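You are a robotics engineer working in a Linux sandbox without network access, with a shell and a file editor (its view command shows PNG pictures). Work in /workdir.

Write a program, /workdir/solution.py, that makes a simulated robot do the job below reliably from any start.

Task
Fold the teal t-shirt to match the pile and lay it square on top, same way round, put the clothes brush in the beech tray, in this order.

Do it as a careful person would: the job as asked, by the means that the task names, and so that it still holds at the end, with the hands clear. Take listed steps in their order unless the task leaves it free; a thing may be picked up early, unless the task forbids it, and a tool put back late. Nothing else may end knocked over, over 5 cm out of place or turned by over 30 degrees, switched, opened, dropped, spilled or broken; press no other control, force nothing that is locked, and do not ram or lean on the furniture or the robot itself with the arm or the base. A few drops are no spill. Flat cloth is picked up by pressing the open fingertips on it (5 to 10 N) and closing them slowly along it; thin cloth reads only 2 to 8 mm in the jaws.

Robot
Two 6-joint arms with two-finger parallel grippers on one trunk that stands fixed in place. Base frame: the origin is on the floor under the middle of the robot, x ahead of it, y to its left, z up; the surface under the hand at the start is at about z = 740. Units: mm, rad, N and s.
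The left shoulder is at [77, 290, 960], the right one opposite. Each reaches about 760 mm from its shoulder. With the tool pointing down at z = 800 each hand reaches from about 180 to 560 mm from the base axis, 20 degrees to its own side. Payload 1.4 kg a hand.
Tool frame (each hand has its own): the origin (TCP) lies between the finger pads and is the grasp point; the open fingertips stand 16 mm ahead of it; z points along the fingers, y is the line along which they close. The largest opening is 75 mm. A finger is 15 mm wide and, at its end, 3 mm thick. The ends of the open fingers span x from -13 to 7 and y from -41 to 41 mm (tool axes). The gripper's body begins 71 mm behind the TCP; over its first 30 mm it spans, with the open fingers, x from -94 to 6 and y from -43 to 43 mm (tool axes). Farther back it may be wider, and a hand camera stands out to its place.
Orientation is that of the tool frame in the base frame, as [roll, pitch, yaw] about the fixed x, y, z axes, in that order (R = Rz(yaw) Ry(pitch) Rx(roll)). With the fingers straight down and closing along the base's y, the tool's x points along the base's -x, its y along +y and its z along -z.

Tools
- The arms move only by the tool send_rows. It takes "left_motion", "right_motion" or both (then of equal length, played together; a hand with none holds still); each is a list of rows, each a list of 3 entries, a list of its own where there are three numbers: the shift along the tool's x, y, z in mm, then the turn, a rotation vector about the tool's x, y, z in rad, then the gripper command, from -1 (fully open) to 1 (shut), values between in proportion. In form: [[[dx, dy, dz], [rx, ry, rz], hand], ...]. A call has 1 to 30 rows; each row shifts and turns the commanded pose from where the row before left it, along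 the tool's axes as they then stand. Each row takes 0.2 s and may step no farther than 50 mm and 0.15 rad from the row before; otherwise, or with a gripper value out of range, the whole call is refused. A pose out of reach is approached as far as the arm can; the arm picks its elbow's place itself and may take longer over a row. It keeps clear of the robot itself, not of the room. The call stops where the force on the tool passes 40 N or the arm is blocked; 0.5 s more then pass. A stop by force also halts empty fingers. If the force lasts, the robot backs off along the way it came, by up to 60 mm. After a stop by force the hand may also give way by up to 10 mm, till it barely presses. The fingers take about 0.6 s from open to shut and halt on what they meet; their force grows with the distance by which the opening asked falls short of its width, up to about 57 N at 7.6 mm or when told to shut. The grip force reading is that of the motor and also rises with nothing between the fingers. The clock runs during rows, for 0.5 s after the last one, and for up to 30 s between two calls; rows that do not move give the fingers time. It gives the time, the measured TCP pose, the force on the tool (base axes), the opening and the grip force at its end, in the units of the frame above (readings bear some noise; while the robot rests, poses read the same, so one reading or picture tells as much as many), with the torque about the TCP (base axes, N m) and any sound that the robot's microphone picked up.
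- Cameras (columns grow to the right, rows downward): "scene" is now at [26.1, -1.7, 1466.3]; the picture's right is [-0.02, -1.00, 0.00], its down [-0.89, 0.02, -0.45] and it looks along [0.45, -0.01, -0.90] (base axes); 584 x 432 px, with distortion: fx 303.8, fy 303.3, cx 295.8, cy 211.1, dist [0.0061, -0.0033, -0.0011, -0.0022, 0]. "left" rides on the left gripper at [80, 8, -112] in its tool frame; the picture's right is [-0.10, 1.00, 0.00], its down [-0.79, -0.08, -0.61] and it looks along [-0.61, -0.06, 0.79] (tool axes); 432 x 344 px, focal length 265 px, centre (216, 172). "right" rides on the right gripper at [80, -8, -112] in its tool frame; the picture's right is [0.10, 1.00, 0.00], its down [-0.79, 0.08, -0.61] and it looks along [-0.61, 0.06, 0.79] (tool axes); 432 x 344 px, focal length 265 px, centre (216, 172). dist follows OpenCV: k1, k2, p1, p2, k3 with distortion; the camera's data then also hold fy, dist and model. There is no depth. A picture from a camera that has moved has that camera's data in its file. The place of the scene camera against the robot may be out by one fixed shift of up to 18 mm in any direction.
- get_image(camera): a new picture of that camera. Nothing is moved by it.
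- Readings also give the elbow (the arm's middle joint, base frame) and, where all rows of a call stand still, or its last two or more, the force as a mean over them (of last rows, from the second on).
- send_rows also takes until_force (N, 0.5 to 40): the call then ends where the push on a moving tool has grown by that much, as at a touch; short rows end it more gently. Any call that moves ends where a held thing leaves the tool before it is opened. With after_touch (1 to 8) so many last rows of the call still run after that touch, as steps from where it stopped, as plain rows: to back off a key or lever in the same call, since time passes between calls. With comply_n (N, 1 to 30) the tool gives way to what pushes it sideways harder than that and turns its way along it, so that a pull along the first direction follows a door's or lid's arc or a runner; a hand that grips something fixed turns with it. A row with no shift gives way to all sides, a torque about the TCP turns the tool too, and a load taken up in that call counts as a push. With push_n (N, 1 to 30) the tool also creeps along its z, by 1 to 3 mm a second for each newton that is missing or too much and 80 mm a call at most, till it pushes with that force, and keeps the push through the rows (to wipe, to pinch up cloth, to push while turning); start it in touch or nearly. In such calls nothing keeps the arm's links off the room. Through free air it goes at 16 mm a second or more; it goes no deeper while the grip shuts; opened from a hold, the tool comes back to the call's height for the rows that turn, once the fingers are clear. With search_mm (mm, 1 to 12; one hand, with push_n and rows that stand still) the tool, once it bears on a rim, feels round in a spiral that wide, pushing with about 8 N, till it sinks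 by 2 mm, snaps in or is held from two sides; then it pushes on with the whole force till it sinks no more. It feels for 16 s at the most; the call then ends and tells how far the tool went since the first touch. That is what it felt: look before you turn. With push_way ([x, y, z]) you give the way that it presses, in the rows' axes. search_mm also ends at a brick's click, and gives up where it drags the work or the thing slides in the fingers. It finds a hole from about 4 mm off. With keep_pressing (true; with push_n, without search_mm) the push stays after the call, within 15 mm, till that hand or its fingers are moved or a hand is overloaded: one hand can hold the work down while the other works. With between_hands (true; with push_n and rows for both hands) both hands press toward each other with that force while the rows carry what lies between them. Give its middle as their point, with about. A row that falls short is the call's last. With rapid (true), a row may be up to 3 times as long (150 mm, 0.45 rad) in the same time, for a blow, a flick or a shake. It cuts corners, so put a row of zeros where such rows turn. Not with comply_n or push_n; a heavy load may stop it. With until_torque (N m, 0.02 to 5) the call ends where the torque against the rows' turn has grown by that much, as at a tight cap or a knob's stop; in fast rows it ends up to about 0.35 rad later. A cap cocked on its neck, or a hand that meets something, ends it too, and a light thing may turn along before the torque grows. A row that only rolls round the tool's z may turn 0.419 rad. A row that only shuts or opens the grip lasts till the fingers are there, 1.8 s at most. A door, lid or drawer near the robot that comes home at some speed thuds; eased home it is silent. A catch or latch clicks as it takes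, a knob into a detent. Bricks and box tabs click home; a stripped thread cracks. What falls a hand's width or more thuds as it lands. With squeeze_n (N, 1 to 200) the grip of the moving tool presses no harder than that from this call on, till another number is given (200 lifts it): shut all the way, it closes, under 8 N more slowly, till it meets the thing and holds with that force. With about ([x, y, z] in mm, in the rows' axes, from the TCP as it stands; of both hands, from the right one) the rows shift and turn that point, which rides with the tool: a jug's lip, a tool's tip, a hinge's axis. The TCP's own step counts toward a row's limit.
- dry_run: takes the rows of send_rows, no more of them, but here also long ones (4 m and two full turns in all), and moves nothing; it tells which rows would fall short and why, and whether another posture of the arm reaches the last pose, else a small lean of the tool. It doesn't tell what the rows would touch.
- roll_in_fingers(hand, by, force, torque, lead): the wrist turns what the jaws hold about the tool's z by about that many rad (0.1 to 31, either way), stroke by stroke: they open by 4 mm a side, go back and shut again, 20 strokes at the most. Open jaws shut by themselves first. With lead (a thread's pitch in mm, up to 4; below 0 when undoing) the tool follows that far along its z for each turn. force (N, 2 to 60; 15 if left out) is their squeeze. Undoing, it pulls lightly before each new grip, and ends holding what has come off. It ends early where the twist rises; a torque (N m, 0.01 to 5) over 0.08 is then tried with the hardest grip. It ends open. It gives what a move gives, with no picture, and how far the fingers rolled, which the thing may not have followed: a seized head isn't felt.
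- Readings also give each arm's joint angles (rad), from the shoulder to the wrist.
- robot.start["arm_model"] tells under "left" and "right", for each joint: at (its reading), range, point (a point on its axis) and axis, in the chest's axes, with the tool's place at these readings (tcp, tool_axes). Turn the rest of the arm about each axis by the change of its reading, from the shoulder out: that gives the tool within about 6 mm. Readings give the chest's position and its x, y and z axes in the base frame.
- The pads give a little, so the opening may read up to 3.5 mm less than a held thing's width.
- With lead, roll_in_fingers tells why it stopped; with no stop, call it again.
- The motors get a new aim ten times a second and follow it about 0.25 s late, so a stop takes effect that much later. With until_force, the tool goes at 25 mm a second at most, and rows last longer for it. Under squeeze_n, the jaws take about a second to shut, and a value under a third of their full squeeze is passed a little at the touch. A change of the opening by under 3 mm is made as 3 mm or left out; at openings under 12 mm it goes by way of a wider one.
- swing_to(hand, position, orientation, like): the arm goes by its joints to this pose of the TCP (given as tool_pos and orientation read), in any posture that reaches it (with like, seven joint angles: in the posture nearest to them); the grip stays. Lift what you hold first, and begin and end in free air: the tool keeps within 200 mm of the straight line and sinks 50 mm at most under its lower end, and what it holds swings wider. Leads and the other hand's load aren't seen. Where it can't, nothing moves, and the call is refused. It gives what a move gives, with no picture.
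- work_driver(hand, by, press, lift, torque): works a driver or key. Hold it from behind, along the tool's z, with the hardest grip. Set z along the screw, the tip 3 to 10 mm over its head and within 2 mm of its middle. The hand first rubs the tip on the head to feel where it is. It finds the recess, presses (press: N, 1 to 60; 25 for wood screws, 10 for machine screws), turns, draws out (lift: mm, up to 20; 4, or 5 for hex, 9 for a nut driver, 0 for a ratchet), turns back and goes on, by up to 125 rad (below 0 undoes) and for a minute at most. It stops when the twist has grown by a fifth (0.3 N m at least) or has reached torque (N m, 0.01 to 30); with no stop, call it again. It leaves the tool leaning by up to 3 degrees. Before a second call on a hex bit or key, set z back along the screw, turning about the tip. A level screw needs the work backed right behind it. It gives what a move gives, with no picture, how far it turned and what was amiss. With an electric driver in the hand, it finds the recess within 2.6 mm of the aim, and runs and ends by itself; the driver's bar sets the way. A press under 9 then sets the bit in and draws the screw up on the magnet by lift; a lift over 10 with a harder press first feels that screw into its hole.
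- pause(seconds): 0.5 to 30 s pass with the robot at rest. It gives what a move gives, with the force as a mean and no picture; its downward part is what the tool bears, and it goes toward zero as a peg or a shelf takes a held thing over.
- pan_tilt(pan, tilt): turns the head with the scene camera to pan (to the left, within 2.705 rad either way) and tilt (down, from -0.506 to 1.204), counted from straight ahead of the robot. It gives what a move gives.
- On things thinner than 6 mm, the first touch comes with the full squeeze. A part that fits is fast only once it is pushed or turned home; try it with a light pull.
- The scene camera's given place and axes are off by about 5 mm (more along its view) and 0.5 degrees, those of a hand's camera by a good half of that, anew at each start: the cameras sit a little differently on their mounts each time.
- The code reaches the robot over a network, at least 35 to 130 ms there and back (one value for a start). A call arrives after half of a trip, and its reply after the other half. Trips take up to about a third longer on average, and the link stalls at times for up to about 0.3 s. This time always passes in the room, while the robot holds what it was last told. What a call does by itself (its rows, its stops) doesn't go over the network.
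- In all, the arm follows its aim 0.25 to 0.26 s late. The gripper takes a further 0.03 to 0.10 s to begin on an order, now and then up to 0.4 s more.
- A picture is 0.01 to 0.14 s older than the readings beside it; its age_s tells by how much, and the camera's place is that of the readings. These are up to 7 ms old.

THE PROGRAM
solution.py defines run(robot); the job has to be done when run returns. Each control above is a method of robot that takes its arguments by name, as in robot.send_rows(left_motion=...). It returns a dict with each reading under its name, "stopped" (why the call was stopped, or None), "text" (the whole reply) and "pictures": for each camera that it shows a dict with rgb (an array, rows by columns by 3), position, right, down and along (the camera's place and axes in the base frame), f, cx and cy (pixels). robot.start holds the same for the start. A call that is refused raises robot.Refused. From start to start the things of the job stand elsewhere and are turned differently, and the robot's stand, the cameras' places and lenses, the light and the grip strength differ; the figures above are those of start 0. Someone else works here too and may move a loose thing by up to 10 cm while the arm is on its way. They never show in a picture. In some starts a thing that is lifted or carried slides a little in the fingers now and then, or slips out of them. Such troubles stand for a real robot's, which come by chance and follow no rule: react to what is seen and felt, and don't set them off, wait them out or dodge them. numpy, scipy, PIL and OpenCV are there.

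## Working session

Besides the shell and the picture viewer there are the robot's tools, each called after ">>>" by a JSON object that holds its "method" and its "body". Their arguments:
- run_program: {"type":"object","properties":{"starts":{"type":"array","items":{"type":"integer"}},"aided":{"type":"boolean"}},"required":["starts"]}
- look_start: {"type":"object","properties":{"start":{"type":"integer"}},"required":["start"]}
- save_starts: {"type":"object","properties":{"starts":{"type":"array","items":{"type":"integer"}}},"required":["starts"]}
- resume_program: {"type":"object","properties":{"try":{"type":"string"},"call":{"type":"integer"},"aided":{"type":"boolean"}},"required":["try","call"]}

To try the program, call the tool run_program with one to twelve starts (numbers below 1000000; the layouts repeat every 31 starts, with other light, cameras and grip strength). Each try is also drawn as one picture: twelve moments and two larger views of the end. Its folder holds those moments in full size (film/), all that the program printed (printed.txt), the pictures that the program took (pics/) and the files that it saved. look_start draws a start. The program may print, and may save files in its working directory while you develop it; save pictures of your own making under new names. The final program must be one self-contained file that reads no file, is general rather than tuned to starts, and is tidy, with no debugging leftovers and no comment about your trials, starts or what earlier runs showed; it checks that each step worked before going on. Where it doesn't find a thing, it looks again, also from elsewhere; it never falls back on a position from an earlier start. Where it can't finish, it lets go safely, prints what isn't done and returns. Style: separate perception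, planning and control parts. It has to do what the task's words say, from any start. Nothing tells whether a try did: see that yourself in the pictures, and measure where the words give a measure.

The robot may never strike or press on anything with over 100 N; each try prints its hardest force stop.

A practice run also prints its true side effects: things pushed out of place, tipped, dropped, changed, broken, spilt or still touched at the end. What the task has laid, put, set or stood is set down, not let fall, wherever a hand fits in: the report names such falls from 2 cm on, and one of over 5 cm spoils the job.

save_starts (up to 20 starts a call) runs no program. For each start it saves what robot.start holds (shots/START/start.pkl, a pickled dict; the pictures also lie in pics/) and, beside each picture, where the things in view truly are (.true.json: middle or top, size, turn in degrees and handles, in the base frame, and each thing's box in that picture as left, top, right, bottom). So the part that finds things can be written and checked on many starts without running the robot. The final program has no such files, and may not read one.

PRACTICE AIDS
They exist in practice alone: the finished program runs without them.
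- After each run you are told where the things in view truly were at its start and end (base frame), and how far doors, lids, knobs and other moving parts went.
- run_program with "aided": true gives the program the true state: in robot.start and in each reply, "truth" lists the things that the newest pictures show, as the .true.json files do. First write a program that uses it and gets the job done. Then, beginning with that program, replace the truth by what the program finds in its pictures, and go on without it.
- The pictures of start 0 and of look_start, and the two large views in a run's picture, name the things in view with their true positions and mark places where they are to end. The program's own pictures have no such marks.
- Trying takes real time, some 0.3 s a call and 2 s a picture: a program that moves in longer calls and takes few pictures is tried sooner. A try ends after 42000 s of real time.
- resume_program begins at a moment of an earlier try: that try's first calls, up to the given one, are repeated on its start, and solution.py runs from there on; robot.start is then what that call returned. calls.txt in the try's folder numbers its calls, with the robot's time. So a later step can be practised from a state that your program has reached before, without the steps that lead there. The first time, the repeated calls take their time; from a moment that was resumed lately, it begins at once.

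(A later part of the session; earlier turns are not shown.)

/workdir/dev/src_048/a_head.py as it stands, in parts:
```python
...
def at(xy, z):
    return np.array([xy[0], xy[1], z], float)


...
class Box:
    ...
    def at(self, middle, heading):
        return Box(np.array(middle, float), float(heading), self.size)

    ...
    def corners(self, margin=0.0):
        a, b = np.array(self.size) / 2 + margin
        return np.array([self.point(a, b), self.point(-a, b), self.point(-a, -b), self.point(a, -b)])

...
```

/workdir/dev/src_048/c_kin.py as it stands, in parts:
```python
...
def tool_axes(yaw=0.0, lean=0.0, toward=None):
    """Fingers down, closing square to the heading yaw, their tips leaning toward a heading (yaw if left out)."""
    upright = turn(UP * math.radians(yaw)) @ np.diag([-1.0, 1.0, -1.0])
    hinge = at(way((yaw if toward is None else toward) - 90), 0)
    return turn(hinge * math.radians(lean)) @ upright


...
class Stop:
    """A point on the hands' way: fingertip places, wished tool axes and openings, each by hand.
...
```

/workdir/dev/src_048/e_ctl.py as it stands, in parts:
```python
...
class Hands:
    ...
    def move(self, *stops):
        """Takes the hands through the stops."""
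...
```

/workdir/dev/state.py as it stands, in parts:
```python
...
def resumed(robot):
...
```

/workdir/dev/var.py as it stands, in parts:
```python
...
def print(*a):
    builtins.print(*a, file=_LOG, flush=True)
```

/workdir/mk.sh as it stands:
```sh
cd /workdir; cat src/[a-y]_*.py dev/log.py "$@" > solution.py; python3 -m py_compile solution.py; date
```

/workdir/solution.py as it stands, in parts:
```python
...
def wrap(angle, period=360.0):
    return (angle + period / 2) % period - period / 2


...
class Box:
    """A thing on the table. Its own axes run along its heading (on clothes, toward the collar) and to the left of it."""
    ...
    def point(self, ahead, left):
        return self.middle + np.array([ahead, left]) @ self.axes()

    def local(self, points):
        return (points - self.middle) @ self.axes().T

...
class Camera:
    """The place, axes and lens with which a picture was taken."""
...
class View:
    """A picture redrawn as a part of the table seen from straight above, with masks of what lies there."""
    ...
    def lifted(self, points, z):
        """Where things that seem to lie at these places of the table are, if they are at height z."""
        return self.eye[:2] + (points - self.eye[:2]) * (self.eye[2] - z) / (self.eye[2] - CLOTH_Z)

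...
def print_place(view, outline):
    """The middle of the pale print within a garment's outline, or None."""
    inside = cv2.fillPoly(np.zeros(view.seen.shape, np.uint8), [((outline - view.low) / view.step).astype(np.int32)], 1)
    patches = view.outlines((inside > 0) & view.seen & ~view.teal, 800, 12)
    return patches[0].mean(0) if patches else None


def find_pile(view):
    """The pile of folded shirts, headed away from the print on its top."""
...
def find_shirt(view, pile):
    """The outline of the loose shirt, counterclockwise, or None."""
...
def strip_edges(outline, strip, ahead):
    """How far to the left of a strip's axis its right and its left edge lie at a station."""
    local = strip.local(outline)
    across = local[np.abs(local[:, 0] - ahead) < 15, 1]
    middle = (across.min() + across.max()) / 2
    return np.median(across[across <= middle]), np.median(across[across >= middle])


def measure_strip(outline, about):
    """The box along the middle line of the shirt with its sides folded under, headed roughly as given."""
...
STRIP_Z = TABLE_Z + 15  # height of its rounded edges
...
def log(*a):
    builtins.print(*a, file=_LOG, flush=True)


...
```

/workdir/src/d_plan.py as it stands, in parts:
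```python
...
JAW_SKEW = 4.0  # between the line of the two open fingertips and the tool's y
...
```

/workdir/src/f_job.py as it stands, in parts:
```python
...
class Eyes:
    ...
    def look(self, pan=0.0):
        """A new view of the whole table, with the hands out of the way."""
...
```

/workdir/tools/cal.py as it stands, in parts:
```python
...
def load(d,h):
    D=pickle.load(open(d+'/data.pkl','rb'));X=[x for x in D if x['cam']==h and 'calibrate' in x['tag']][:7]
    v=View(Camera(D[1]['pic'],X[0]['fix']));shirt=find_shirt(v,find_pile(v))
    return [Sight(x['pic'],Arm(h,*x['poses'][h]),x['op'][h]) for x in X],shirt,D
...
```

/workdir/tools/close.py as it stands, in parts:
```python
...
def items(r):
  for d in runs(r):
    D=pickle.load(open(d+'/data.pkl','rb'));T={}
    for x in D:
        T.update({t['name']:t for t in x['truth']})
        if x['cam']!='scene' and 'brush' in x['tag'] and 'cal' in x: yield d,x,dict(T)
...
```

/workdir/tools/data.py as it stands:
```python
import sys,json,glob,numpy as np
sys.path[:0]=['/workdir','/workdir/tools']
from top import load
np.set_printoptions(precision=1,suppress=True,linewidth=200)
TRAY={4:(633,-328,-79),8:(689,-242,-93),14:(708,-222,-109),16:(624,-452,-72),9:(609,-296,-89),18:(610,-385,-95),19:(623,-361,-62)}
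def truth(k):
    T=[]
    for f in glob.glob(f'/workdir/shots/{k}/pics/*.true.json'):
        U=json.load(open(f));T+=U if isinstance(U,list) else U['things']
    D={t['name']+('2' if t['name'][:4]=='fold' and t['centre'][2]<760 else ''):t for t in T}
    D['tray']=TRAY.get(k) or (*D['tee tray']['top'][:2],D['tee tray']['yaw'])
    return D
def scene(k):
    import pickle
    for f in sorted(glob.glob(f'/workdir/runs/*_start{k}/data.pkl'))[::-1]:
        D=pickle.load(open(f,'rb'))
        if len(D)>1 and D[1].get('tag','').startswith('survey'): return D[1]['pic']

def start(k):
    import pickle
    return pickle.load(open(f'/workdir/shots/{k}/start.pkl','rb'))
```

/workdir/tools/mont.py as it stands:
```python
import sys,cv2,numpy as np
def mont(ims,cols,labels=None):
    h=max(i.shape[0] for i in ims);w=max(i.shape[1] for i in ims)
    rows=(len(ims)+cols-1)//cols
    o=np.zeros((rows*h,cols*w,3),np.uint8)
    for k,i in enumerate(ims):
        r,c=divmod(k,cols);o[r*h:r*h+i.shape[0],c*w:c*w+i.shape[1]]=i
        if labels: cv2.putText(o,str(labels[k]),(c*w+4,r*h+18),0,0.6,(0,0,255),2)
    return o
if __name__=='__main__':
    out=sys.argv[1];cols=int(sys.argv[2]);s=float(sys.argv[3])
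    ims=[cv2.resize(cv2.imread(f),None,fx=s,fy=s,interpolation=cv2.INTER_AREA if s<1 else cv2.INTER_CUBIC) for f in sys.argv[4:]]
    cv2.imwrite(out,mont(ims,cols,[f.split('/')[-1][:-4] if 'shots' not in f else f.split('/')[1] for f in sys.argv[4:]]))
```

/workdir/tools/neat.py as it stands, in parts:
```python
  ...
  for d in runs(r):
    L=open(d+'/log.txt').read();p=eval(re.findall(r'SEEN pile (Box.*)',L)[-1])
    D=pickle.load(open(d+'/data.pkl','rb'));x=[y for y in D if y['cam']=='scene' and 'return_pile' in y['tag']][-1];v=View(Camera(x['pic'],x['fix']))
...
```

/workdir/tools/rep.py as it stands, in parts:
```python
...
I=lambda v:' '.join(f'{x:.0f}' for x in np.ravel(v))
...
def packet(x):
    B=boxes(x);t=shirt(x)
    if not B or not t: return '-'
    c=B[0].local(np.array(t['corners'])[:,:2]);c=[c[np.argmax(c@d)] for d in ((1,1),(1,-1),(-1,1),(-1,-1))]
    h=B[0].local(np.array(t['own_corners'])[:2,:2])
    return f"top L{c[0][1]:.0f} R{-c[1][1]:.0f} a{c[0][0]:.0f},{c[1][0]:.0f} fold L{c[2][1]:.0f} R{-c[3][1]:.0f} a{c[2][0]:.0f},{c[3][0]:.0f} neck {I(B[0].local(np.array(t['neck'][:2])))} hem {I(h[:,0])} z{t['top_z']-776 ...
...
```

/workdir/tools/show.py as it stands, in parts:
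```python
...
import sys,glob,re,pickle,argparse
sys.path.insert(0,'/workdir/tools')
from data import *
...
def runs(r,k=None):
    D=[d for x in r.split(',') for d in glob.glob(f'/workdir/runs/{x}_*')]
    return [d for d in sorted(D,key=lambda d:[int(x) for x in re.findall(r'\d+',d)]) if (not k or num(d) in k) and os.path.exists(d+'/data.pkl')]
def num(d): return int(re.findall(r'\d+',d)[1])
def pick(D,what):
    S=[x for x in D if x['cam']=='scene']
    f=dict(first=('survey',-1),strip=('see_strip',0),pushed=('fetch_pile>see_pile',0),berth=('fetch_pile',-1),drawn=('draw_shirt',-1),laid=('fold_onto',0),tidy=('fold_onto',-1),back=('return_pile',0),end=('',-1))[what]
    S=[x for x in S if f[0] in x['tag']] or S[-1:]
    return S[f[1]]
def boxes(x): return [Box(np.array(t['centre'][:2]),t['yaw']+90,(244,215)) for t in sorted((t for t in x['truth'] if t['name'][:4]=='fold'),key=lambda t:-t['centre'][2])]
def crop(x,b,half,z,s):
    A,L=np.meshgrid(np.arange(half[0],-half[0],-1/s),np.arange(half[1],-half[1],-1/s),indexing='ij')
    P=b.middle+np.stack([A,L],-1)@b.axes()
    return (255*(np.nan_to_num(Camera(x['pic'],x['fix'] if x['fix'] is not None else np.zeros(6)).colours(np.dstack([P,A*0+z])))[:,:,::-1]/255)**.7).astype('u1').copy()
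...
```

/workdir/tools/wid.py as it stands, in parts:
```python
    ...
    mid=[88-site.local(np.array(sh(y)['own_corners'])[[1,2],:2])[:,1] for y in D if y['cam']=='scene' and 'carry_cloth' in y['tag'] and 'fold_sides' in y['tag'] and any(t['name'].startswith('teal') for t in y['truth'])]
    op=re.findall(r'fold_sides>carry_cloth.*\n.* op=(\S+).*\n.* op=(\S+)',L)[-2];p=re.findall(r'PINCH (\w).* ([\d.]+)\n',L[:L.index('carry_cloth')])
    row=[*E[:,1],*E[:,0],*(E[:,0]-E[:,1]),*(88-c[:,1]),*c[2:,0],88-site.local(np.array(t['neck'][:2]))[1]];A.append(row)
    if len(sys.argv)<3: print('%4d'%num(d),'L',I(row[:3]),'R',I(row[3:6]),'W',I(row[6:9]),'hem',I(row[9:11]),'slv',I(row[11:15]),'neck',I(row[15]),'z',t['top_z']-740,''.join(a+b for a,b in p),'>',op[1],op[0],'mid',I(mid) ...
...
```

>>> {"method": "run_program", "body": {"starts": [11,73,104,135,166,65,96,103,97,78,81,186], "aided": true}}

```text
start 11: the program ran to its end; ended at 294 s after 138 calls; force stops 0; side effects: none; picture: runs/049_start11/film.png
truly, at the start (base frame, mm): teal t-shirt middle [516.0, 96.0, 747.0], its own corners (two of the hem, then the upper outer ends) [[355.0, 260.0, 742.0], [332.0, -24.0, 742.0], [546.0, -144.0, 742.0], [632.0, 320.0, 742.0]], the middle of its top edge [705.0, 65.0, 746.0], 67% lying open; clothes brush middle [431.0, 441.0, 756.0], turned -138.0 degrees; tee tray top [664.0, -284.0, 745.0], turned -102.0 degrees; folded teal t-shirt middle [411.0, -302.0, 771.0], turned -91.0 degrees; folded teal t-shirt middle [408.0, -300.0, 750.0], turned -93.0 degrees
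truly, at the end (base frame, mm): teal t-shirt middle [396.0, -309.0, 792.0], its own corners (two of the hem, then the upper outer ends) [[495.0, -269.0, 789.0], [506.0, -370.0, 792.0], [419.0, -263.0, 794.0], [453.0, -365.0, 804.0]], the middle of its top edge [526.0, -315.0, 783.0], 29% lying open; clothes brush middle [664.0, -294.0, 761.0], turned 165.0 degrees; tee tray top [664.0, -284.0, 745.0], turned -102.0 degrees; folded teal t-shirt middle [415.0, -301.0, 750.0], turned -88.0 degrees

start 73: the program ran to its end; ended at 296 s after 136 calls; force stops 0; side effects: none; picture: runs/049_start73/film.png
truly, at the start (base frame, mm): teal t-shirt middle [516.0, 96.0, 747.0], its own corners (two of the hem, then the upper outer ends) [[355.0, 260.0, 742.0], [332.0, -24.0, 742.0], [546.0, -144.0, 742.0], [632.0, 320.0, 742.0]], the middle of its top edge [705.0, 64.0, 746.0], 67% lying open; clothes brush middle [431.0, 441.0, 756.0], turned -138.0 degrees; folded teal t-shirt middle [411.0, -302.0, 771.0], turned -91.0 degrees; folded teal t-shirt middle [408.0, -300.0, 750.0], turned -93.0 degrees; wheel knob middle [520.0, 580.0, 749.0], turned -90.0 degrees
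truly, at the end (base frame, mm): teal t-shirt middle [397.0, -305.0, 792.0], its own corners (two of the hem, then the upper outer ends) [[506.0, -279.0, 788.0], [494.0, -404.0, 792.0], [442.0, -303.0, 787.0], [451.0, -342.0, 790.0]], the middle of its top edge [521.0, -314.0, 783.0], 31% lying open; clothes brush middle [667.0, -291.0, 761.0], turned 165.0 degrees; tee tray top [664.0, -284.0, 745.0], turned -102.0 degrees; folded teal t-shirt middle [418.0, -302.0, 750.0], turned -88.0 degrees

start 104: the program ran to its end; ended at 285 s after 134 calls; force stops 0; side effects: none; picture: runs/049_start104/film.png
truly, at the start (base frame, mm): teal t-shirt middle [516.0, 96.0, 747.0], its own corners (two of the hem, then the upper outer ends) [[355.0, 260.0, 742.0], [332.0, -24.0, 742.0], [546.0, -144.0, 742.0], [632.0, 320.0, 742.0]], the middle of its top edge [705.0, 64.0, 746.0], 67% lying open; clothes brush middle [431.0, 441.0, 756.0], turned -138.0 degrees; folded teal t-shirt middle [411.0, -302.0, 771.0], turned -91.0 degrees; folded teal t-shirt middle [408.0, -300.0, 750.0], turned -93.0 degrees; wheel knob middle [520.0, 580.0, 749.0], turned -90.0 degrees; yellow slider middle [522.0, 652.0, 757.0], turned -102.0 degrees; red slider middle [522.0, 735.0, 757.0], turned -82.0 degrees
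truly, at the end (base frame, mm): teal t-shirt middle [392.0, -301.0, 793.0], its own corners (two of the hem, then the upper outer ends) [[485.0, -243.0, 794.0], [505.0, -391.0, 789.0], [411.0, -248.0, 792.0], [453.0, -350.0, 792.0]], the middle of its top edge [521.0, -300.0, 783.0], 30% lying open; clothes brush middle [666.0, -285.0, 761.0], turned 167.0 degrees; tee tray top [664.0, -284.0, 745.0], turned -102.0 degrees; folded teal t-shirt middle [413.0, -297.0, 750.0], turned -87.0 degrees

start 135: the program ran to its end; ended at 285 s after 134 calls; force stops 0; side effects: none; picture: runs/049_start135/film.png
truly, at the start (base frame, mm): teal t-shirt middle [516.0, 96.0, 747.0], its own corners (two of the hem, then the upper outer ends) [[355.0, 260.0, 742.0], [332.0, -24.0, 742.0], [546.0, -144.0, 742.0], [632.0, 320.0, 742.0]], the middle of its top edge [705.0, 64.0, 746.0], 67% lying open; clothes brush middle [431.0, 441.0, 756.0], turned -138.0 degrees; folded teal t-shirt middle [411.0, -302.0, 771.0], turned -91.0 degrees; folded teal t-shirt middle [408.0, -300.0, 750.0], turned -93.0 degrees
truly, at the end (base frame, mm): teal t-shirt middle [398.0, -307.0, 792.0], its own corners (two of the hem, then the upper outer ends) [[514.0, -267.0, 786.0], [511.0, -379.0, 790.0], [441.0, -276.0, 789.0], [454.0, -346.0, 793.0]], the middle of its top edge [518.0, -315.0, 784.0], 29% lying open; clothes brush middle [666.0, -290.0, 761.0], turned 162.0 degrees; tee tray top [664.0, -284.0, 745.0], turned -102.0 degrees; folded teal t-shirt middle [408.0, -301.0, 771.0], turned -87.0 degrees; folded teal t-shirt middle [413.0, -297.0, 750.0], turned -88.0 degrees

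start 166: the program ran to its end; ended at 284 s after 134 calls; force stops 0; side effects: none; picture: runs/049_start166/film.png
truly, at the start (base frame, mm): teal t-shirt middle [516.0, 96.0, 747.0], its own corners (two of the hem, then the upper outer ends) [[355.0, 260.0, 742.0], [332.0, -24.0, 742.0], [546.0, -144.0, 742.0], [632.0, 320.0, 742.0]], the middle of its top edge [705.0, 64.0, 746.0], 67% lying open; clothes brush middle [431.0, 441.0, 756.0], turned -138.0 degrees; tee tray top [664.0, -284.0, 745.0], turned -102.0 degrees; folded teal t-shirt middle [411.0, -302.0, 771.0], turned -91.0 degrees; folded teal t-shirt middle [408.0, -300.0, 750.0], turned -93.0 degrees
truly, at the end (base frame, mm): teal t-shirt middle [391.0, -307.0, 792.0], its own corners (two of the hem, then the upper outer ends) [[503.0, -264.0, 785.0], [498.0, -375.0, 792.0], [417.0, -265.0, 791.0], [443.0, -356.0, 794.0]], the middle of its top edge [519.0, -315.0, 783.0], 29% lying open; clothes brush middle [662.0, -298.0, 761.0], turned 163.0 degrees; tee tray top [664.0, -284.0, 745.0], turned -102.0 degrees; folded teal t-shirt middle [412.0, -300.0, 750.0], turned -88.0 degrees

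start 65: the program ran to its end; ended at 272 s after 132 calls; force stops 0; side effects: none; picture: runs/049_start65/film.png
truly, at the start (base frame, mm): teal t-shirt middle [497.0, 57.0, 747.0], its own corners (two of the hem, then the upper outer ends) [[337.0, 222.0, 742.0], [312.0, -61.0, 742.0], [525.0, -183.0, 742.0], [614.0, 280.0, 742.0]], the middle of its top edge [686.0, 24.0, 746.0], 67% lying open; clothes brush middle [392.0, 383.0, 756.0], turned 70.0 degrees; folded teal t-shirt middle [411.0, -357.0, 771.0], turned -89.0 degrees; folded teal t-shirt middle [408.0, -353.0, 750.0], turned -91.0 degrees
truly, at the end (base frame, mm): teal t-shirt middle [401.0, -356.0, 793.0], its own corners (two of the hem, then the upper outer ends) [[506.0, -329.0, 790.0], [508.0, -414.0, 790.0], [439.0, -304.0, 791.0], [462.0, -404.0, 794.0]], the middle of its top edge [528.0, -352.0, 783.0], 28% lying open; clothes brush middle [754.0, -295.0, 761.0], turned 171.0 degrees; tee tray top [750.0, -297.0, 745.0], turned -105.0 degrees; folded teal t-shirt middle [414.0, -358.0, 771.0], turned -87.0 degrees; folded teal t-shirt middle [420.0, -353.0, 750.0], turned -87.0 degrees; wheel knob middle [520.0, 530.0, 749.0], turned -90.0 degrees

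start 96: the program ran to its end; ended at 286 s after 136 calls; force stops 0; side effects: none; picture: runs/049_start96/film.png
truly, at the start (base frame, mm): teal t-shirt middle [497.0, 57.0, 747.0], its own corners (two of the hem, then the upper outer ends) [[337.0, 222.0, 742.0], [312.0, -61.0, 742.0], [525.0, -183.0, 742.0], [614.0, 280.0, 742.0]], the middle of its top edge [686.0, 24.0, 746.0], 67% lying open; clothes brush middle [392.0, 383.0, 756.0], turned 70.0 degrees; tee tray top [750.0, -297.0, 745.0], turned -105.0 degrees; folded teal t-shirt middle [411.0, -357.0, 771.0], turned -89.0 degrees; folded teal t-shirt middle [408.0, -353.0, 750.0], turned -91.0 degrees; wheel knob middle [520.0, 530.0, 749.0], turned -90.0 degrees
truly, at the end (base frame, mm): teal t-shirt middle [402.0, -352.0, 794.0], its own corners (two of the hem, then the upper outer ends) [[509.0, -327.0, 788.0], [510.0, -395.0, 789.0], [445.0, -284.0, 791.0], [461.0, -407.0, 796.0]], the middle of its top edge [524.0, -344.0, 783.0], 27% lying open; clothes brush middle [764.0, -292.0, 761.0], turned 171.0 degrees; tee tray top [750.0, -297.0, 745.0], turned -105.0 degrees; folded teal t-shirt middle [413.0, -354.0, 771.0], turned -85.0 degrees; folded teal t-shirt middle [418.0, -348.0, 750.0], turned -85.0 degrees

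start 103: the program ran to its end; ended at 283 s after 129 calls; force stops 0; side effects: none; picture: runs/049_start103/film.png
truly, at the start (base frame, mm): teal t-shirt middle [380.0, 161.0, 747.0], its own corners (two of the hem, then the upper outer ends) [[215.0, 321.0, 742.0], [199.0, 37.0, 742.0], [416.0, -78.0, 742.0], [490.0, 387.0, 742.0]], the middle of its top edge [570.0, 134.0, 746.0], 66% lying open; clothes brush middle [310.0, 463.0, 756.0], turned -21.0 degrees; tee tray top [531.0, -172.0, 745.0], turned -100.0 degrees; folded teal t-shirt middle [312.0, -294.0, 771.0], turned -88.0 degrees; folded teal t-shirt middle [309.0, -290.0, 750.0], turned -91.0 degrees; beech tray middle [531.0, -172.0, 752.0], turned -100.0 degrees; wheel knob middle [420.0, 630.0, 749.0], turned -90.0 degrees
truly, at the end (base frame, mm): teal t-shirt middle [314.0, -296.0, 793.0], its own corners (two of the hem, then the upper outer ends) [[428.0, -253.0, 785.0], [429.0, -352.0, 789.0], [363.0, -248.0, 791.0], [359.0, -353.0, 796.0]], the middle of its top edge [433.0, -299.0, 782.0], 28% lying open; clothes brush middle [533.0, -162.0, 761.0], turned -10.0 degrees; tee tray top [531.0, -172.0, 745.0], turned -100.0 degrees; folded teal t-shirt middle [310.0, -296.0, 771.0], turned -93.0 degrees; folded teal t-shirt middle [337.0, -288.0, 750.0], turned -86.0 degrees; beech tray middle [531.0, -172.0, 752.0], turned -100.0 degrees

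start 97: the program ran to its end; ended at 282 s after 140 calls; force stops 0; side effects: none; picture: runs/049_start97/film.png
truly, at the start (base frame, mm): teal t-shirt middle [450.0, 96.0, 747.0], its own corners (two of the hem, then the upper outer ends) [[286.0, 257.0, 742.0], [268.0, -27.0, 742.0], [484.0, -143.0, 742.0], [562.0, 321.0, 742.0]], the middle of its top edge [639.0, 68.0, 746.0], 67% lying open; clothes brush middle [423.0, 406.0, 756.0], turned -74.0 degrees; folded teal t-shirt middle [359.0, -341.0, 771.0], turned -90.0 degrees; wheel knob middle [470.0, 580.0, 749.0], turned -90.0 degrees; folded teal t-shirt middle [356.0, -338.0, 750.0], turned -92.0 degrees; yellow slider middle [472.0, 652.0, 757.0], turned -102.0 degrees; red slider middle [472.0, 735.0, 757.0], turned -82.0 degrees; stop peg middle [545.0, 680.0, 755.0], turned -90.0 degrees; blue slider middle [472.0, 818.0, 757.0], turned -85.0 degrees; beech tray middle [633.0, -328.0, 752.0], turned -79.0 degrees
truly, at the end (base frame, mm): teal t-shirt middle [348.0, -350.0, 792.0], its own corners (two of the hem, then the upper outer ends) [[451.0, -315.0, 791.0], [451.0, -424.0, 789.0], [395.0, -321.0, 790.0], [410.0, -401.0, 796.0]], the middle of its top edge [471.0, -354.0, 783.0], 30% lying open; clothes brush middle [625.0, -317.0, 761.0], turned 11.0 degrees; tee tray top [633.0, -328.0, 745.0], turned -79.0 degrees; folded teal t-shirt middle [358.0, -339.0, 771.0], turned -86.0 degrees; folded teal t-shirt middle [368.0, -334.0, 750.0], turned -86.0 degrees

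start 78: the program ran to its end; ended at 301 s after 146 calls; force stops 0; side effects: none; picture: runs/049_start78/film.png
truly, at the start (base frame, mm): teal t-shirt middle [509.0, -53.0, 747.0], its own corners (two of the hem, then the upper outer ends) [[351.0, 114.0, 742.0], [322.0, -169.0, 742.0], [534.0, -293.0, 742.0], [629.0, 168.0, 742.0]], the middle of its top edge [697.0, -88.0, 746.0], 67% lying open; clothes brush middle [460.0, 302.0, 756.0], turned -80.0 degrees; wheel knob middle [470.0, 430.0, 749.0], turned -90.0 degrees; yellow slider middle [472.0, 502.0, 757.0], turned -102.0 degrees; red slider middle [472.0, 585.0, 757.0], turned -82.0 degrees; stop peg middle [545.0, 530.0, 755.0], turned -90.0 degrees; folded teal t-shirt middle [357.0, -476.0, 771.0], turned -87.0 degrees; blue slider middle [472.0, 668.0, 757.0], turned -85.0 degrees; folded teal t-shirt middle [356.0, -471.0, 750.0], turned -89.0 degrees; treat wheel middle [570.0, 630.0, 749.0], turned -90.0 degrees
truly, at the end (base frame, mm): teal t-shirt middle [349.0, -475.0, 792.0], its own corners (two of the hem, then the upper outer ends) [[447.0, -440.0, 790.0], [459.0, -550.0, 791.0], [374.0, -420.0, 793.0], [409.0, -523.0, 795.0]], the middle of its top edge [476.0, -461.0, 784.0], 29% lying open; clothes brush middle [632.0, -463.0, 761.0], turned -164.0 degrees; tee tray top [624.0, -452.0, 745.0], turned -72.0 degrees; folded teal t-shirt middle [363.0, -478.0, 771.0], turned -85.0 degrees; folded teal t-shirt middle [370.0, -472.0, 750.0], turned -85.0 degrees; wheel knob middle [470.0, 430.0, 749.0], turned -90.0 degrees; yellow slider middle [472.0, 502.0, 757.0], turned -102.0 degrees; stop peg middle [545.0, 530.0, 755.0], turned -90.0 degrees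; red slider middle [472.0, 585.0, 757.0], turned -82.0 degrees

start 81: the program ran to its end; ended at 311 s after 148 calls; force stops 0; side effects: none; picture: runs/049_start81/film.png
truly, at the start (base frame, mm): teal t-shirt middle [464.0, -69.0, 747.0], its own corners (two of the hem, then the upper outer ends) [[301.0, 93.0, 742.0], [281.0, -191.0, 742.0], [496.0, -308.0, 742.0], [577.0, 156.0, 742.0]], the middle of its top edge [653.0, -99.0, 746.0], 66% lying open; clothes brush middle [366.0, 276.0, 756.0], turned -103.0 degrees; tee tray top [623.0, -362.0, 745.0], turned -62.0 degrees; folded teal t-shirt middle [362.0, -476.0, 771.0], turned -91.0 degrees; folded teal t-shirt middle [359.0, -474.0, 750.0], turned -94.0 degrees; beech tray middle [623.0, -362.0, 752.0], turned -62.0 degrees
truly, at the end (base frame, mm): teal t-shirt middle [362.0, -476.0, 792.0], its own corners (two of the hem, then the upper outer ends) [[466.0, -430.0, 789.0], [467.0, -545.0, 789.0], [413.0, -440.0, 790.0], [413.0, -534.0, 796.0]], the middle of its top edge [488.0, -477.0, 783.0], 30% lying open; clothes brush middle [630.0, -365.0, 761.0], turned -156.0 degrees; tee tray top [623.0, -362.0, 745.0], turned -62.0 degrees; folded teal t-shirt middle [376.0, -476.0, 771.0], turned -89.0 degrees; folded teal t-shirt middle [384.0, -472.0, 750.0], turned -89.0 degrees; wheel knob middle [470.0, 430.0, 749.0], turned -90.0 degrees; yellow slider middle [472.0, 502.0, 757.0], turned -102.0 degrees

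start 186: the program ran to its end; ended at 282 s after 139 calls; force stops 0; side effects: none; picture: runs/049_start186/film.png
truly, at the start (base frame, mm): teal t-shirt middle [384.0, 37.0, 747.0], its own corners (two of the hem, then the upper outer ends) [[220.0, 198.0, 742.0], [202.0, -86.0, 742.0], [418.0, -202.0, 743.0], [496.0, 262.0, 743.0]], the middle of its top edge [573.0, 9.0, 746.0], 67% lying open; clothes brush middle [303.0, 333.0, 756.0], turned 114.0 degrees; tee tray top [519.0, -367.0, 745.0], turned -95.0 degrees; folded teal t-shirt middle [306.0, -395.0, 771.0], turned -91.0 degrees; folded teal t-shirt middle [303.0, -392.0, 750.0], turned -93.0 degrees; beech tray middle [519.0, -367.0, 752.0], turned -95.0 degrees; wheel knob middle [420.0, 530.0, 749.0], turned -90.0 degrees
truly, at the end (base frame, mm): teal t-shirt middle [305.0, -390.0, 793.0], its own corners (two of the hem, then the upper outer ends) [[408.0, -364.0, 788.0], [407.0, -442.0, 790.0], [352.0, -357.0, 791.0], [362.0, -448.0, 796.0]], the middle of its top edge [431.0, -389.0, 783.0], 28% lying open; clothes brush middle [514.0, -376.0, 761.0], turned -7.0 degrees; tee tray top [519.0, -367.0, 745.0], turned -95.0 degrees; folded teal t-shirt middle [328.0, -391.0, 750.0], turned -90.0 degrees; beech tray middle [519.0, -367.0, 752.0], turned -95.0 degrees; wheel knob middle [420.0, 530.0, 749.0], turned -90.0 degrees; yellow slider middle [422.0, 602.0, 757.0], turned -102.0 degrees
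```

```bash
cd /workdir; python3 tools/rep.py 049; python3 tools/wid.py 049 | cut -c1-140; python3 tools/show.py 049 laid,end -s 0.75; grep . runs/049_*/printed.txt
```

```text
11: r3.0 l2.7 l2.1 r6.6 l6.0 | strip 80 66 106 99 gap 23 | top L91 R85 a106,115 fold L101 R110 a-114,-109 neck 116 -12 hem 86 95 z39
      berth 5 -0 -4 drag -2 -0 -1 back -12 98 -1/-10 98 1 end -1 -3 2/7 -1 5 brush 10 2 0 0 
65: r4.2 l3.4 l6.1 r3.4 | strip 104 87 111 94 gap 26 | top L106 R104 a99,104 fold L99 R90 a-117,-113 neck 114 0 hem 93 91 z37
      berth 6 1 -3 drag -0 1 0 back -6 148 -2/-7 146 0 end 3 -1 2/12 0 4 brush -3 3 0 0 
73: r2.9 l4.2 l6.3 r4.9 | strip 94 89 111 103 gap 21 | top L109 R129 a96,69 fold L116 R91 a-120,-131 neck 107 -3 hem 91 82 z41
      berth 5 -0 -4 drag 0 0 0 back -10 96 -5/-9 97 0 end 3 -7 0/10 -1 5 brush 6 4 0 0 
78: r4.6 l2.8 l4.8 r4.8 | strip 84 105 97 114 gap 23 | top L106 R95 a106,105 fold L98 R94 a-125,-117 neck 114 7 hem 87 89 z42
      berth 6 1 -3 drag 0 0 0 back 18 273 0/16 275 3 end 6 -2 2/14 -1 4 brush 13 4 0 0 
81: r3.0 l3.0 l2.3 r3.0 l6.1 | strip 79 113 104 112 gap 28 | top L103 R120 a100,93 fold L102 R89 a-119,-119 neck 112 -3 hem 91 90 z38
      berth 8 -1 -3 drag 0 0 0 back -2 266 -2/-7 265 2 end 14 0 2/25 4 5 brush 6 5 0 0 
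96: r3.1 l1.7 l5.6 r3.1 | strip 89 95 100 94 gap 27 | top L107 R100 a97,104 fold L100 R79 a-118,-109 neck 111 0 hem 98 93 z46
      berth 5 3 -4 drag 0 0 0 back -10 148 -3/-12 144 -1 end 2 3 4/10 5 6 brush -8 12 0 0 
97: r0.0 r3.1 l2.4 l5.8 r3.1 | strip 82 114 98 115 gap 24 | top L86 R132 a111,89 fold L100 R93 a-114,-119 neck 112 -23 hem 94 87 z36
      berth 6 -5 -3 drag 0 0 0 back -6 142 -4/-2 137 -1 end -1 2 4/12 4 6 brush -12 -6 0 0 
103: r4.2 l3.0 l4.5 r2.8 | strip 112 71 107 91 gap 22 | top L105 R109 a111,116 fold L90 R94 a-109,-98 neck 123 3 hem 116 122 z39
      berth 5 5 -5 drag -17 2 -4 back -20 111 1/2 119 11 end -2 -2 -5/28 2 5 brush -10 0 0 0 
104: r3.0 l1.9 l3.0 r6.3 | strip 83 102 110 105 gap 23 | top L103 R104 a108,103 fold L107 R101 a-115,-113 neck 115 -5 hem 82 94 z42
      berth 5 1 -5 drag -2 1 -1 back -10 91 -3/-7 88 -1 end -5 1 4/5 3 6 brush 1 2 0 0 
135: r2.9 l2.6 l5.8 r3.2 | strip 78 90 105 104 gap 21 | top L98 R124 a104,90 fold L102 R88 a-113,-121 neck 109 -20 hem 108 99 z36
      berth 5 -0 -3 drag 0 0 0 back -8 97 -3/-7 95 0 end -3 1 4/5 3 5 brush 5 3 0 0 
166: r2.8 l3.6 l6.4 r4.4 | strip 90 86 108 101 gap 24 | top L95 R113 a107,98 fold L103 R97 a-116,-130 neck 112 -14 hem 97 89 z36
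      berth 5 -1 -4 drag 0 0 0 back -11 93 -1/-10 93 1 end -4 -3 3/4 0 5 brush 14 1 0 0 
186: r3.3 l2.6 l4.1 r3.0 | strip 102 100 101 97 gap 23 | top L110 R101 a90,104 fold L99 R90 a-127,-105 neck 114 11 hem 90 92 z41
      berth 5 4 -4 drag -1 1 0 back 11 199 -3/17 200 1 end 11 -1 -1/25 2 3 brush 9 -4 0 0 
  11 L  -18  -15  -11 R  174  185  187 W  192  200  197 hem   65  149 slv   37  141  114  165 neck   85 z 23.0 r3.0l2.7 > 2.7 2.7 mid 
  65 L   -9   -7   -6 R  185  182  186 W  193  189  192 hem   72  141 slv   21  151  140  166 neck   86 z 23.0 r4.2l3.4 > 3.6 2.0 mid 
  73 L  -16  -15  -10 R  183  195  196 W  199  210  206 hem   66  160 slv   37  140  126  165 neck   83 z 22.0 r2.9l4.2 > 2.5 4.0 mid 
  78 L  -17  -14  -11 R  180  183  184 W  197  197  195 hem   67  166 slv   23  141  140  168 neck   78 z 24.0 r4.6l2.8 > 2.8 2.6 mid 
  81 L  -17  -15  -14 R  181  180  198 W  198  195  212 hem   60  163 slv   26  150  151  160 neck   76 z 22.0 r3.0l3.0 > 2.7 2.7 mid 
  96 L  -10   -4   -7 R  177  178  184 W  188  182  190 hem   67  125 slv    4  150  134  161 neck   84 z 25.0 r3.1l1.7 > 2.9 1.7 mid 
  97 L  -10   -7   -8 R  190  189  197 W  200  196  204 hem   73  163 slv   39  153  141  167 neck   89 z 22.0 r0.0r3.1l2.4 > 2.7 2.4 mid 
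 103 L   -5   -2  -10 R  180  184  188 W  185  186  198 hem   61  142 slv   15  157  148  168 neck   81 z 26.0 r4.2l3.0 > 2.8 2.8 mid 
 104 L  -10   -7   -9 R  180  192  199 W  191  199  208 hem   32  164 slv   20  146  119  161 neck   84 z 23.0 r3.0l1.9 > 2.6 1.9 mid 
 135 L  -16  -15  -12 R  177  187  193 W  192  202  204 hem   63  150 slv   32  144  122  161 neck   87 z 25.0 r2.9l2.6 > 2.6 2.6 mid 
 166 L  -16  -14  -12 R  177  187  189 W  193  201  200 hem   56  149 slv   27  145  118  157 neck   85 z 28.0 r2.8l3.6 > 2.8 3.6 mid 
 186 L  -11  -10   -7 R  188  186  187 W  199  196  195 hem   67  138 slv   35  156  157  172 neck   87 z 21.0 r3.3l2.6 > 3.0 2.6 mid 
049 mean  -13  -10  -10  181  186  191  194  196  200   62  151   26  148  134  164   84
049 sd      4    5    2    5    5    5    5    7    7   10   12   10    6   14    4    4
```

View /workdir/v/a.png

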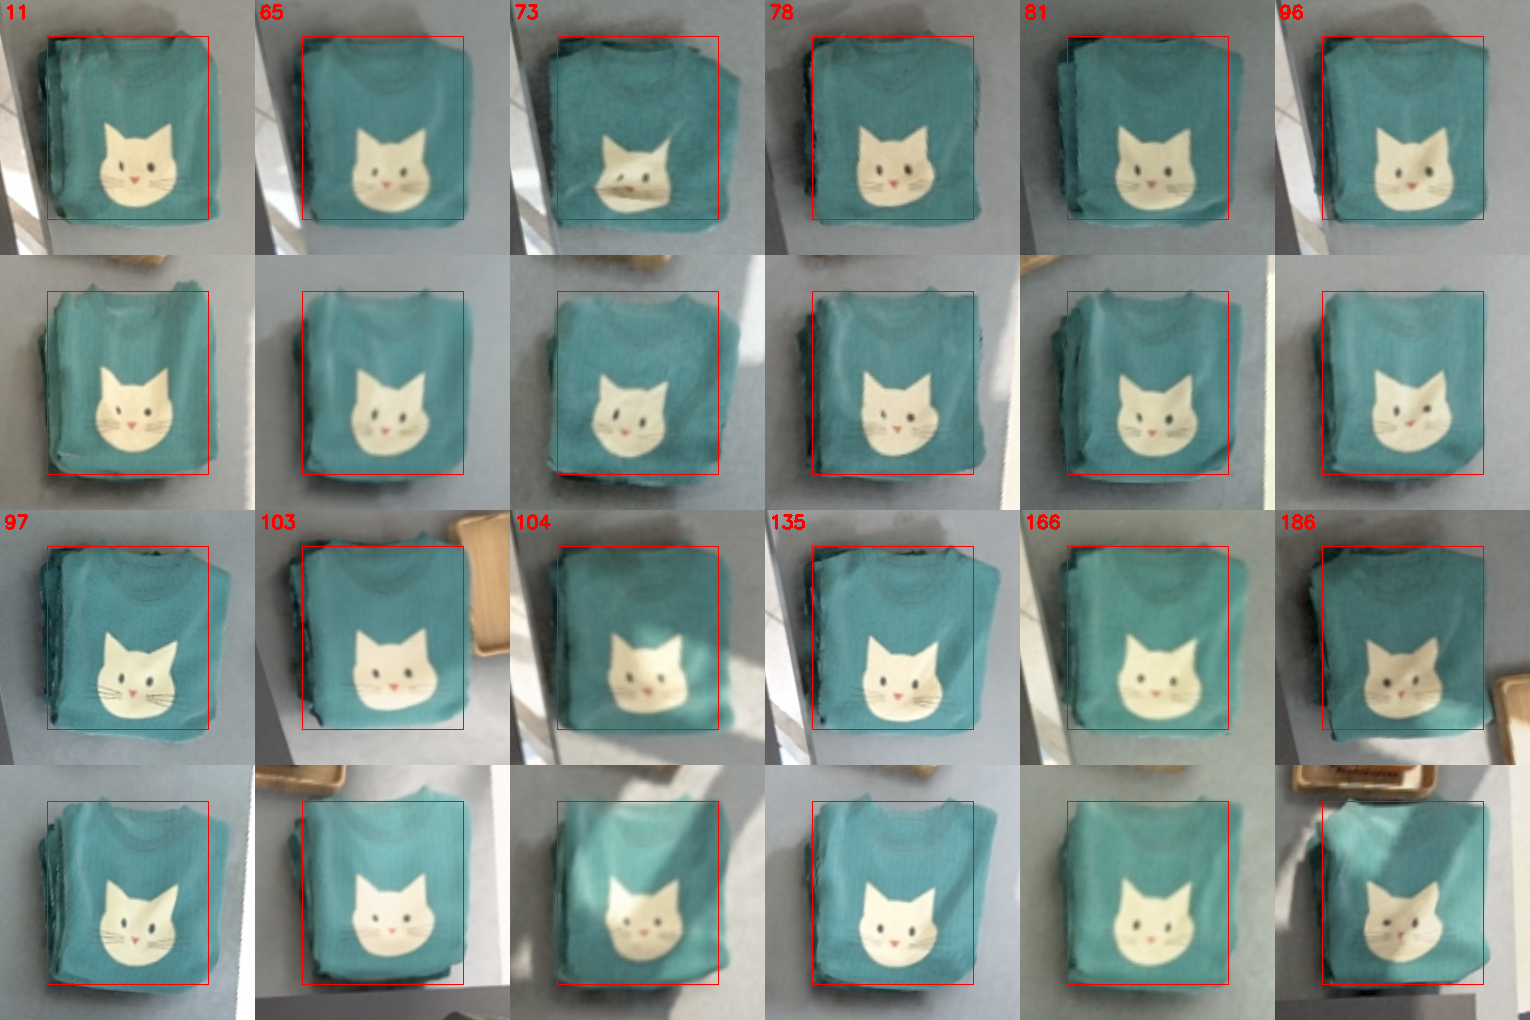

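```bash
cd /workdir && cp -r src dev/src_049; cat > tools/pool.py <<'E'
import sys;sys.path.insert(0,'/workdir/tools')
from show import *
import solution
solution.log=lambda *a:None
sh=lambda x:next((t for t in x['truth'] if t['name'].startswith('teal')),None)
rows=[]
for d in runs(sys.argv[1]):
    r=int(d[14:17]);L=open(d+'/log.txt').read()
    D=pickle.load(open(d+'/data.pkl','rb'));x=pick(D,'strip');v=View(Camera(x['pic'],x['fix']));o0=find_shirt(v,find_pile(View(Camera(D[1]['pic'],x['fix']))));o=v.lifted(o0,STRIP_Z);s=measure_strip(o,77)
    E=np.array([strip_edges(o,s,a) for a in (190,-5,-190)]);W=E[:,1]-E[:,0];cat=s.local(v.lifted(print_place(v,o0),752))[1]
    p=dict(re.findall(r'PINCH (\w).* ([\d.]+)\n',L));l,rr=float(p['l']),float(p['r'])
    ask={44:-0.3-1.2*np.clip(l-rr,-2,2),47:-0.3-1.2*np.clip(l-rr,-2,2)}.get(r,0.5-np.clip(l-rr,-2,2))
    m=re.search(r'NOTE askew (\S+)',L);ask=float(m.group(1)) if m else ask
    seen=eval(re.findall(r'SEEN pile (Box.*)',L[:L.index('fold_onto')])[-1]);B0=boxes(pick(D,'berth'))[0]
    n=pick(D,'laid')['n'];y=next((y for y in D if y['cam']=='scene' and y['n']>=n and len(boxes(y))==2 and sh(y)),None)
    if y is None: continue
    B=boxes(y)[0];t=sh(y);c=B.local(np.array(t['corners'])[:,:2]);c=[c[np.argmax(c@q)] for q in ((1,1),(1,-1),(-1,1),(-1,-1))];nk=B.local(np.array(t['neck'][:2]))
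    rows.append([r,num(d),*W,cat,l,rr,ask,B0.local(s.point(-235,0))[1],wrap(s.heading-B0.heading),B0.local(seen.point(-107,0))[1],wrap(seen.heading-B0.heading),c[0][1],-c[1][1],c[2][1],-c[3][1],nk[1],nk[0],B.local(np.array(t['centre'][:2]))[1],(c[2][0]+c[3][0])/2,B0.local(boxes(pick(D,'laid'))[0].middle)[0] if len(boxes(pick(D,'laid')))==2 else 0])
np.save('/workdir/dev/pool.npy',rows)
E
python3 tools/pool.py 044,047,048,049; cat > tools/pool2.py <<'E'
import numpy as np
np.set_printoptions(linewidth=200,suppress=True,precision=2)
A=np.load('/workdir/dev/pool.npy');A=A[~((A[:,0]==48)&(A[:,1]==11))]
N='run k Wc Wm Wh cat l r ask hemoff sang seenoff seenang Lt Rt Lf Rf neck necka cy folda drag'.split();V=dict(zip(N,A.T))
V['top']=V['Lt']+V['Rt'];V['fold']=V['Lf']+V['Rf'];V['d']=np.clip(V['l']-V['r'],-2,2);V['tc']=(V['Lt']-V['Rt'])/2;V['fc']=(V['Lf']-V['Rf'])/2
print(len(A),' '.join(f'{k} {v.mean():.1f}±{v.std():.1f};' for k,v in list(V.items())[2:]))
def reg(y,xs):
    X=np.column_stack([V[x]-V[x].mean() for x in xs]);b=np.linalg.lstsq(X,V[y]-V[y].mean(),rcond=None)[0];res=V[y]-V[y].mean()-X@b;se=np.sqrt(np.diag(np.linalg.inv(X.T@X))*res.var()*len(X)/(len(X)-len(xs)-1))
    print(y,'sd %.1f -> %.1f:'%(V[y].std(),res.std()),' '.join(f'{x} {a:.2f}±{s:.2f}' for x,a,s in zip(xs,b,se)))
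if __name__=='__main__':
  for y in('Rt','Lt','top','tc','neck','cy','fc','fold'): reg(y,['Wm','l','r','ask','hemoff','sang','seenoff'])
  reg('drag',['Wm','Wh','l','r'])
  for lo,hi in((0,183),(183,189),(189,194),(194,230)):
    m=(V['Wm']>lo)&(V['Wm']<=hi);print(lo,hi,m.sum(),*[f'{k} {V[k][m].mean():.0f}[{V[k][m].min():.0f},{V[k][m].max():.0f}]' for k in('Lt','Rt','top','fold','neck','drag')])
E
python3 tools/pool2.py
```

```text
47 Wc 190.9±6.8; Wm 188.6±9.0; Wh 193.1±8.6; cat -2.2±4.6; l 4.9±1.2; r 3.7±0.9; ask -1.0±1.1; hemoff 0.3±4.1; sang -0.5±0.9; seenoff 3.0±2.0; seenang -1.3±0.4; Lt 104.5±10.9; Rt 107.5±11.0; Lf 97.7±6.6; Rf 90.0±7.5; neck -3.7±10.9; necka 113.3±4.9; cy -0.1±4.8; folda -113.6±6.3; drag -1.8±4.3; top 212.0±12.7; fold 187.7±10.2; d 1.0±0.9; tc -1.5±9.0; fc 3.9±4.9;
Rt sd 11.0 -> 9.1: Wm 0.50±0.19 l -0.22±2.04 r -1.98±2.51 ask -3.42±2.35 hemoff 0.62±0.44 sang -0.91±2.21 seenoff -0.99±0.78
Lt sd 10.9 -> 10.1: Wm 0.32±0.21 l -1.67±2.26 r -0.70±2.78 ask -0.81±2.60 hemoff -0.44±0.48 sang -0.24±2.44 seenoff 0.69±0.87
top sd 12.7 -> 9.8: Wm 0.82±0.21 l -1.89±2.19 r -2.69±2.70 ask -4.22±2.53 hemoff 0.18±0.47 sang -1.15±2.38 seenoff -0.30±0.84
tc sd 9.0 -> 8.3: Wm -0.09±0.17 l -0.72±1.85 r 0.64±2.28 ask 1.31±2.13 hemoff -0.53±0.40 sang 0.33±2.00 seenoff 0.84±0.71
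neck sd 10.9 -> 9.8: Wm -0.19±0.21 l 0.87±2.19 r -2.07±2.71 ask 2.76±2.53 hemoff -0.66±0.47 sang 1.04±2.38 seenoff 1.49±0.84
cy sd 4.8 -> 4.3: Wm -0.08±0.09 l -0.52±0.97 r 0.16±1.19 ask 0.39±1.11 hemoff -0.34±0.21 sang -0.24±1.05 seenoff 0.61±0.37
fc sd 4.9 -> 4.2: Wm -0.13±0.09 l 0.63±0.95 r -1.15±1.17 ask -0.15±1.09 hemoff -0.15±0.20 sang -2.13±1.02 seenoff 0.13±0.36
fold sd 10.2 -> 4.6: Wm 0.69±0.10 l -3.24±1.02 r 4.44±1.26 ask -1.34±1.18 hemoff 0.09±0.22 sang -3.10±1.11 seenoff 0.64±0.39
drag sd 4.3 -> 4.3: Wm -0.03±0.13 Wh 0.03±0.13 l -0.10±0.58 r 0.36±0.83
0 183 14 Lt 101[86,120] Rt 104[89,118] top 204[187,219] fold 180[153,189] neck -3[-20,12] drag -2[-17,0]
183 189 11 Lt 105[86,122] Rt 107[92,120] top 212[202,229] fold 182[168,190] neck -3[-22,10] drag -2[-17,0]
189 194 8 Lt 108[91,122] Rt 111[94,131] top 219[209,243] fold 191[186,198] neck -2[-19,16] drag -1[-10,0]
194 230 14 Lt 106[84,127] Rt 109[87,133] top 215[172,248] fold 198[189,210] neck -6[-27,22] drag -2[-16,0]
```

```bash
cd /workdir && cat tools/res.py dev/e30.py; cut -c1-300 dev/state.py | head
```

```text
"""res.py RUN what starts... : writes dev/state.py (calibration, fix, pile, home, tray by time) and prints the call to resume at"""
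import sys;sys.path.insert(0,'/workdir/tools')
from show import *
S={}
for d in runs(sys.argv[1],[int(k) for k in sys.argv[3:]]):
    D=pickle.load(open(d+'/data.pkl','rb'));x=pick(D,sys.argv[2]);i=[y is x for y in D].index(True)
    n,t=[l.split()[:2] for l in open(d+'/calls.txt') if 'get_image' in l][i]
    B=lambda x:(boxes(x)[0].middle.tolist(),boxes(x)[0].heading)
    S[float(t)]=dict(cal={h:[v.tolist() for v in c] for h,c in x['cal'].items()},fix=x['fix'].tolist(),pile=B(x),home=B(D[1]))
    print(d,'call',n,t)
open('/workdir/dev/state.py','w').write('\n\nSTATE = '+repr(S)+'''


def resumed(robot):
    s = STATE[min(STATE, key=lambda t: abs(t - robot.start["time_s"]))]
    job = Job(robot)
    for h in HANDS:
        c = job.hands.calibration[h]
        c.mount, c.sizes = map(np.array, s["cal"][h])
        job.hands.aim[h] = job.hands.pose(h)
    job.eyes.pan, job.eyes.fix = 0.0, np.array(s["fix"])
    job.pile, job.home = (Box(np.array(s[k][0]), s[k][1], PILE.size) for k in ("pile", "home"))
    job.site = Box(np.array([430.0, 180.0]), STRIP_HEADING, STRIP_SIZE)
    job.clutter = np.empty((0, 2))
    job.tray = job.eyes.find("tray", find_tray)
    return job
''')


def run(robot):
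    job = resumed(robot)
    shirt, strip = job.see_strip(fresh=False)
    job.see_pile(job.pile, strip=strip, fresh=False)
    axes = job.take_cloth(lambda deeper: middle_pinches(strip, shirt, deeper), 42, BOTH_LAYERS, top=TABLE_Z + 4, clear=26)
    parts, off = flip_course({h: job.hands.tip(h) for h in HANDS}, axes, {h: job.hands.opening(h) for h in HANDS}, strip, job.pile)
    job.hands.move(*parts[0])
    for stops in [parts[1][:14]] + in_groups(parts[1][14:], 2):
        job.hands.move(*stops)
        job.eyes.picture("scene")
    job.hands.move(*off)
    job.eyes.look()


STATE = {168.9: {'cal': {'left': [[-1.6571957037823792, 2.443959535641968, -0.10516002459906276, 0.00029233016814953194, -0.00010442135013599808, -0.0005140141285145624], [-0.006541850890975589, -0.018653954974226398, 0.08044887561647596, 0.35351628904586646, 0.024554269571625032, -0.690205404950991


def resumed(robot):
    s = STATE[min(STATE, key=lambda t: abs(t - robot.start["time_s"]))]
    job = Job(robot)
    for h in HANDS:
        c = job.hands.calibration[h]
```

```bash
cd /workdir && python3 tools/res.py 049 laid 97 135 73 && cat > dev/e31.py <<'E'


def pat(job, gap, z=774.0, ahead=62.0, lean=0.0):
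    pile = job.pile
    axes = {"right": tool_axes(wrap(pile.heading + 270 + JAW_SKEW), lean, pile.heading + 90)}

    def stop(out, height, pace):
        return Stop({"right": at(pile.point(ahead, -(102 + 10 + out)), z + height)}, axes, 56.0, pace)
    job.hands.move(stop(50, 70, 45), stop(50, 0, 15), stop(gap, 0, 6))
    job.hands.move(stop(gap + 25, 0, 8), stop(gap + 35, 80, 25))
    job.eyes.look()


def run(robot):
    job = resumed(robot)
    pat(job, 6)
    pat(job, -4)
E
sh mk.sh dev/state.py dev/e31.py; cat > tools/patseq.py <<'E'
"""patseq.py RUNS: crops of all scene pictures, with the packet's true measures"""
import sys;sys.path.insert(0,'/workdir/tools')
from rep import *
ims=[];n=0
for d in runs(sys.argv[1]):
    S=[x for x in pickle.load(open(d+'/data.pkl','rb')) if x['cam']=='scene'];n=max(n,len(S))
    for x in S:
        B=boxes(x);print(num(d),len(B),I([*B[0].middle,B[0].heading]),packet(x));im=crop(x,B[0],(160,160),797,1.1)
        cv2.polylines(im,[np.round((160-B[0].local(B[0].corners()))*1.1)[:,::-1].astype('i4')],True,(0,0,255));ims.append(im)
cv2.imwrite('/workdir/v/a.png',mont(ims,n))
E
```

```text
/workdir/runs/049_start73 call 91 204.1
/workdir/runs/049_start97 call 91 193.8
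/workdir/runs/049_start135 call 91 200.9
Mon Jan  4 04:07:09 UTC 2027
```

>>> {"method": "resume_program", "body": {"try": "049_start97", "call": 91, "aided": true}}

```text
start 97: the program ran to its end; ended at 217 s after 10 calls; force stops 0; side effects: tee pile was pushed out of place; picture: runs/050_start97/film.png
truly, at the start (base frame, mm): teal t-shirt middle [450.0, 96.0, 747.0], its own corners (two of the hem, then the upper outer ends) [[286.0, 257.0, 742.0], [268.0, -27.0, 742.0], [484.0, -143.0, 742.0], [562.0, 321.0, 742.0]], the middle of its top edge [639.0, 68.0, 746.0], 67% lying open; clothes brush middle [423.0, 406.0, 756.0], turned -74.0 degrees; folded teal t-shirt middle [359.0, -341.0, 771.0], turned -90.0 degrees; wheel knob middle [470.0, 580.0, 749.0], turned -90.0 degrees; folded teal t-shirt middle [356.0, -338.0, 750.0], turned -92.0 degrees; yellow slider middle [472.0, 652.0, 757.0], turned -102.0 degrees; red slider middle [472.0, 735.0, 757.0], turned -82.0 degrees; stop peg middle [545.0, 680.0, 755.0], turned -90.0 degrees; blue slider middle [472.0, 818.0, 757.0], turned -85.0 degrees; beech tray middle [633.0, -328.0, 752.0], turned -79.0 degrees
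truly, at the end (base frame, mm): teal t-shirt middle [366.0, -195.0, 792.0], its own corners (two of the hem, then the upper outer ends) [[362.0, -86.0, 791.0], [465.0, -116.0, 788.0], [352.0, -142.0, 790.0], [433.0, -149.0, 796.0]], the middle of its top edge [405.0, -78.0, 783.0], 29% lying open; clothes brush middle [292.0, 536.0, 756.0], turned -10.0 degrees; tee tray top [633.0, -328.0, 745.0], turned -79.0 degrees; folded teal t-shirt middle [359.0, -182.0, 771.0], turned -11.0 degrees; folded teal t-shirt middle [365.0, -177.0, 750.0], turned -14.0 degrees
```

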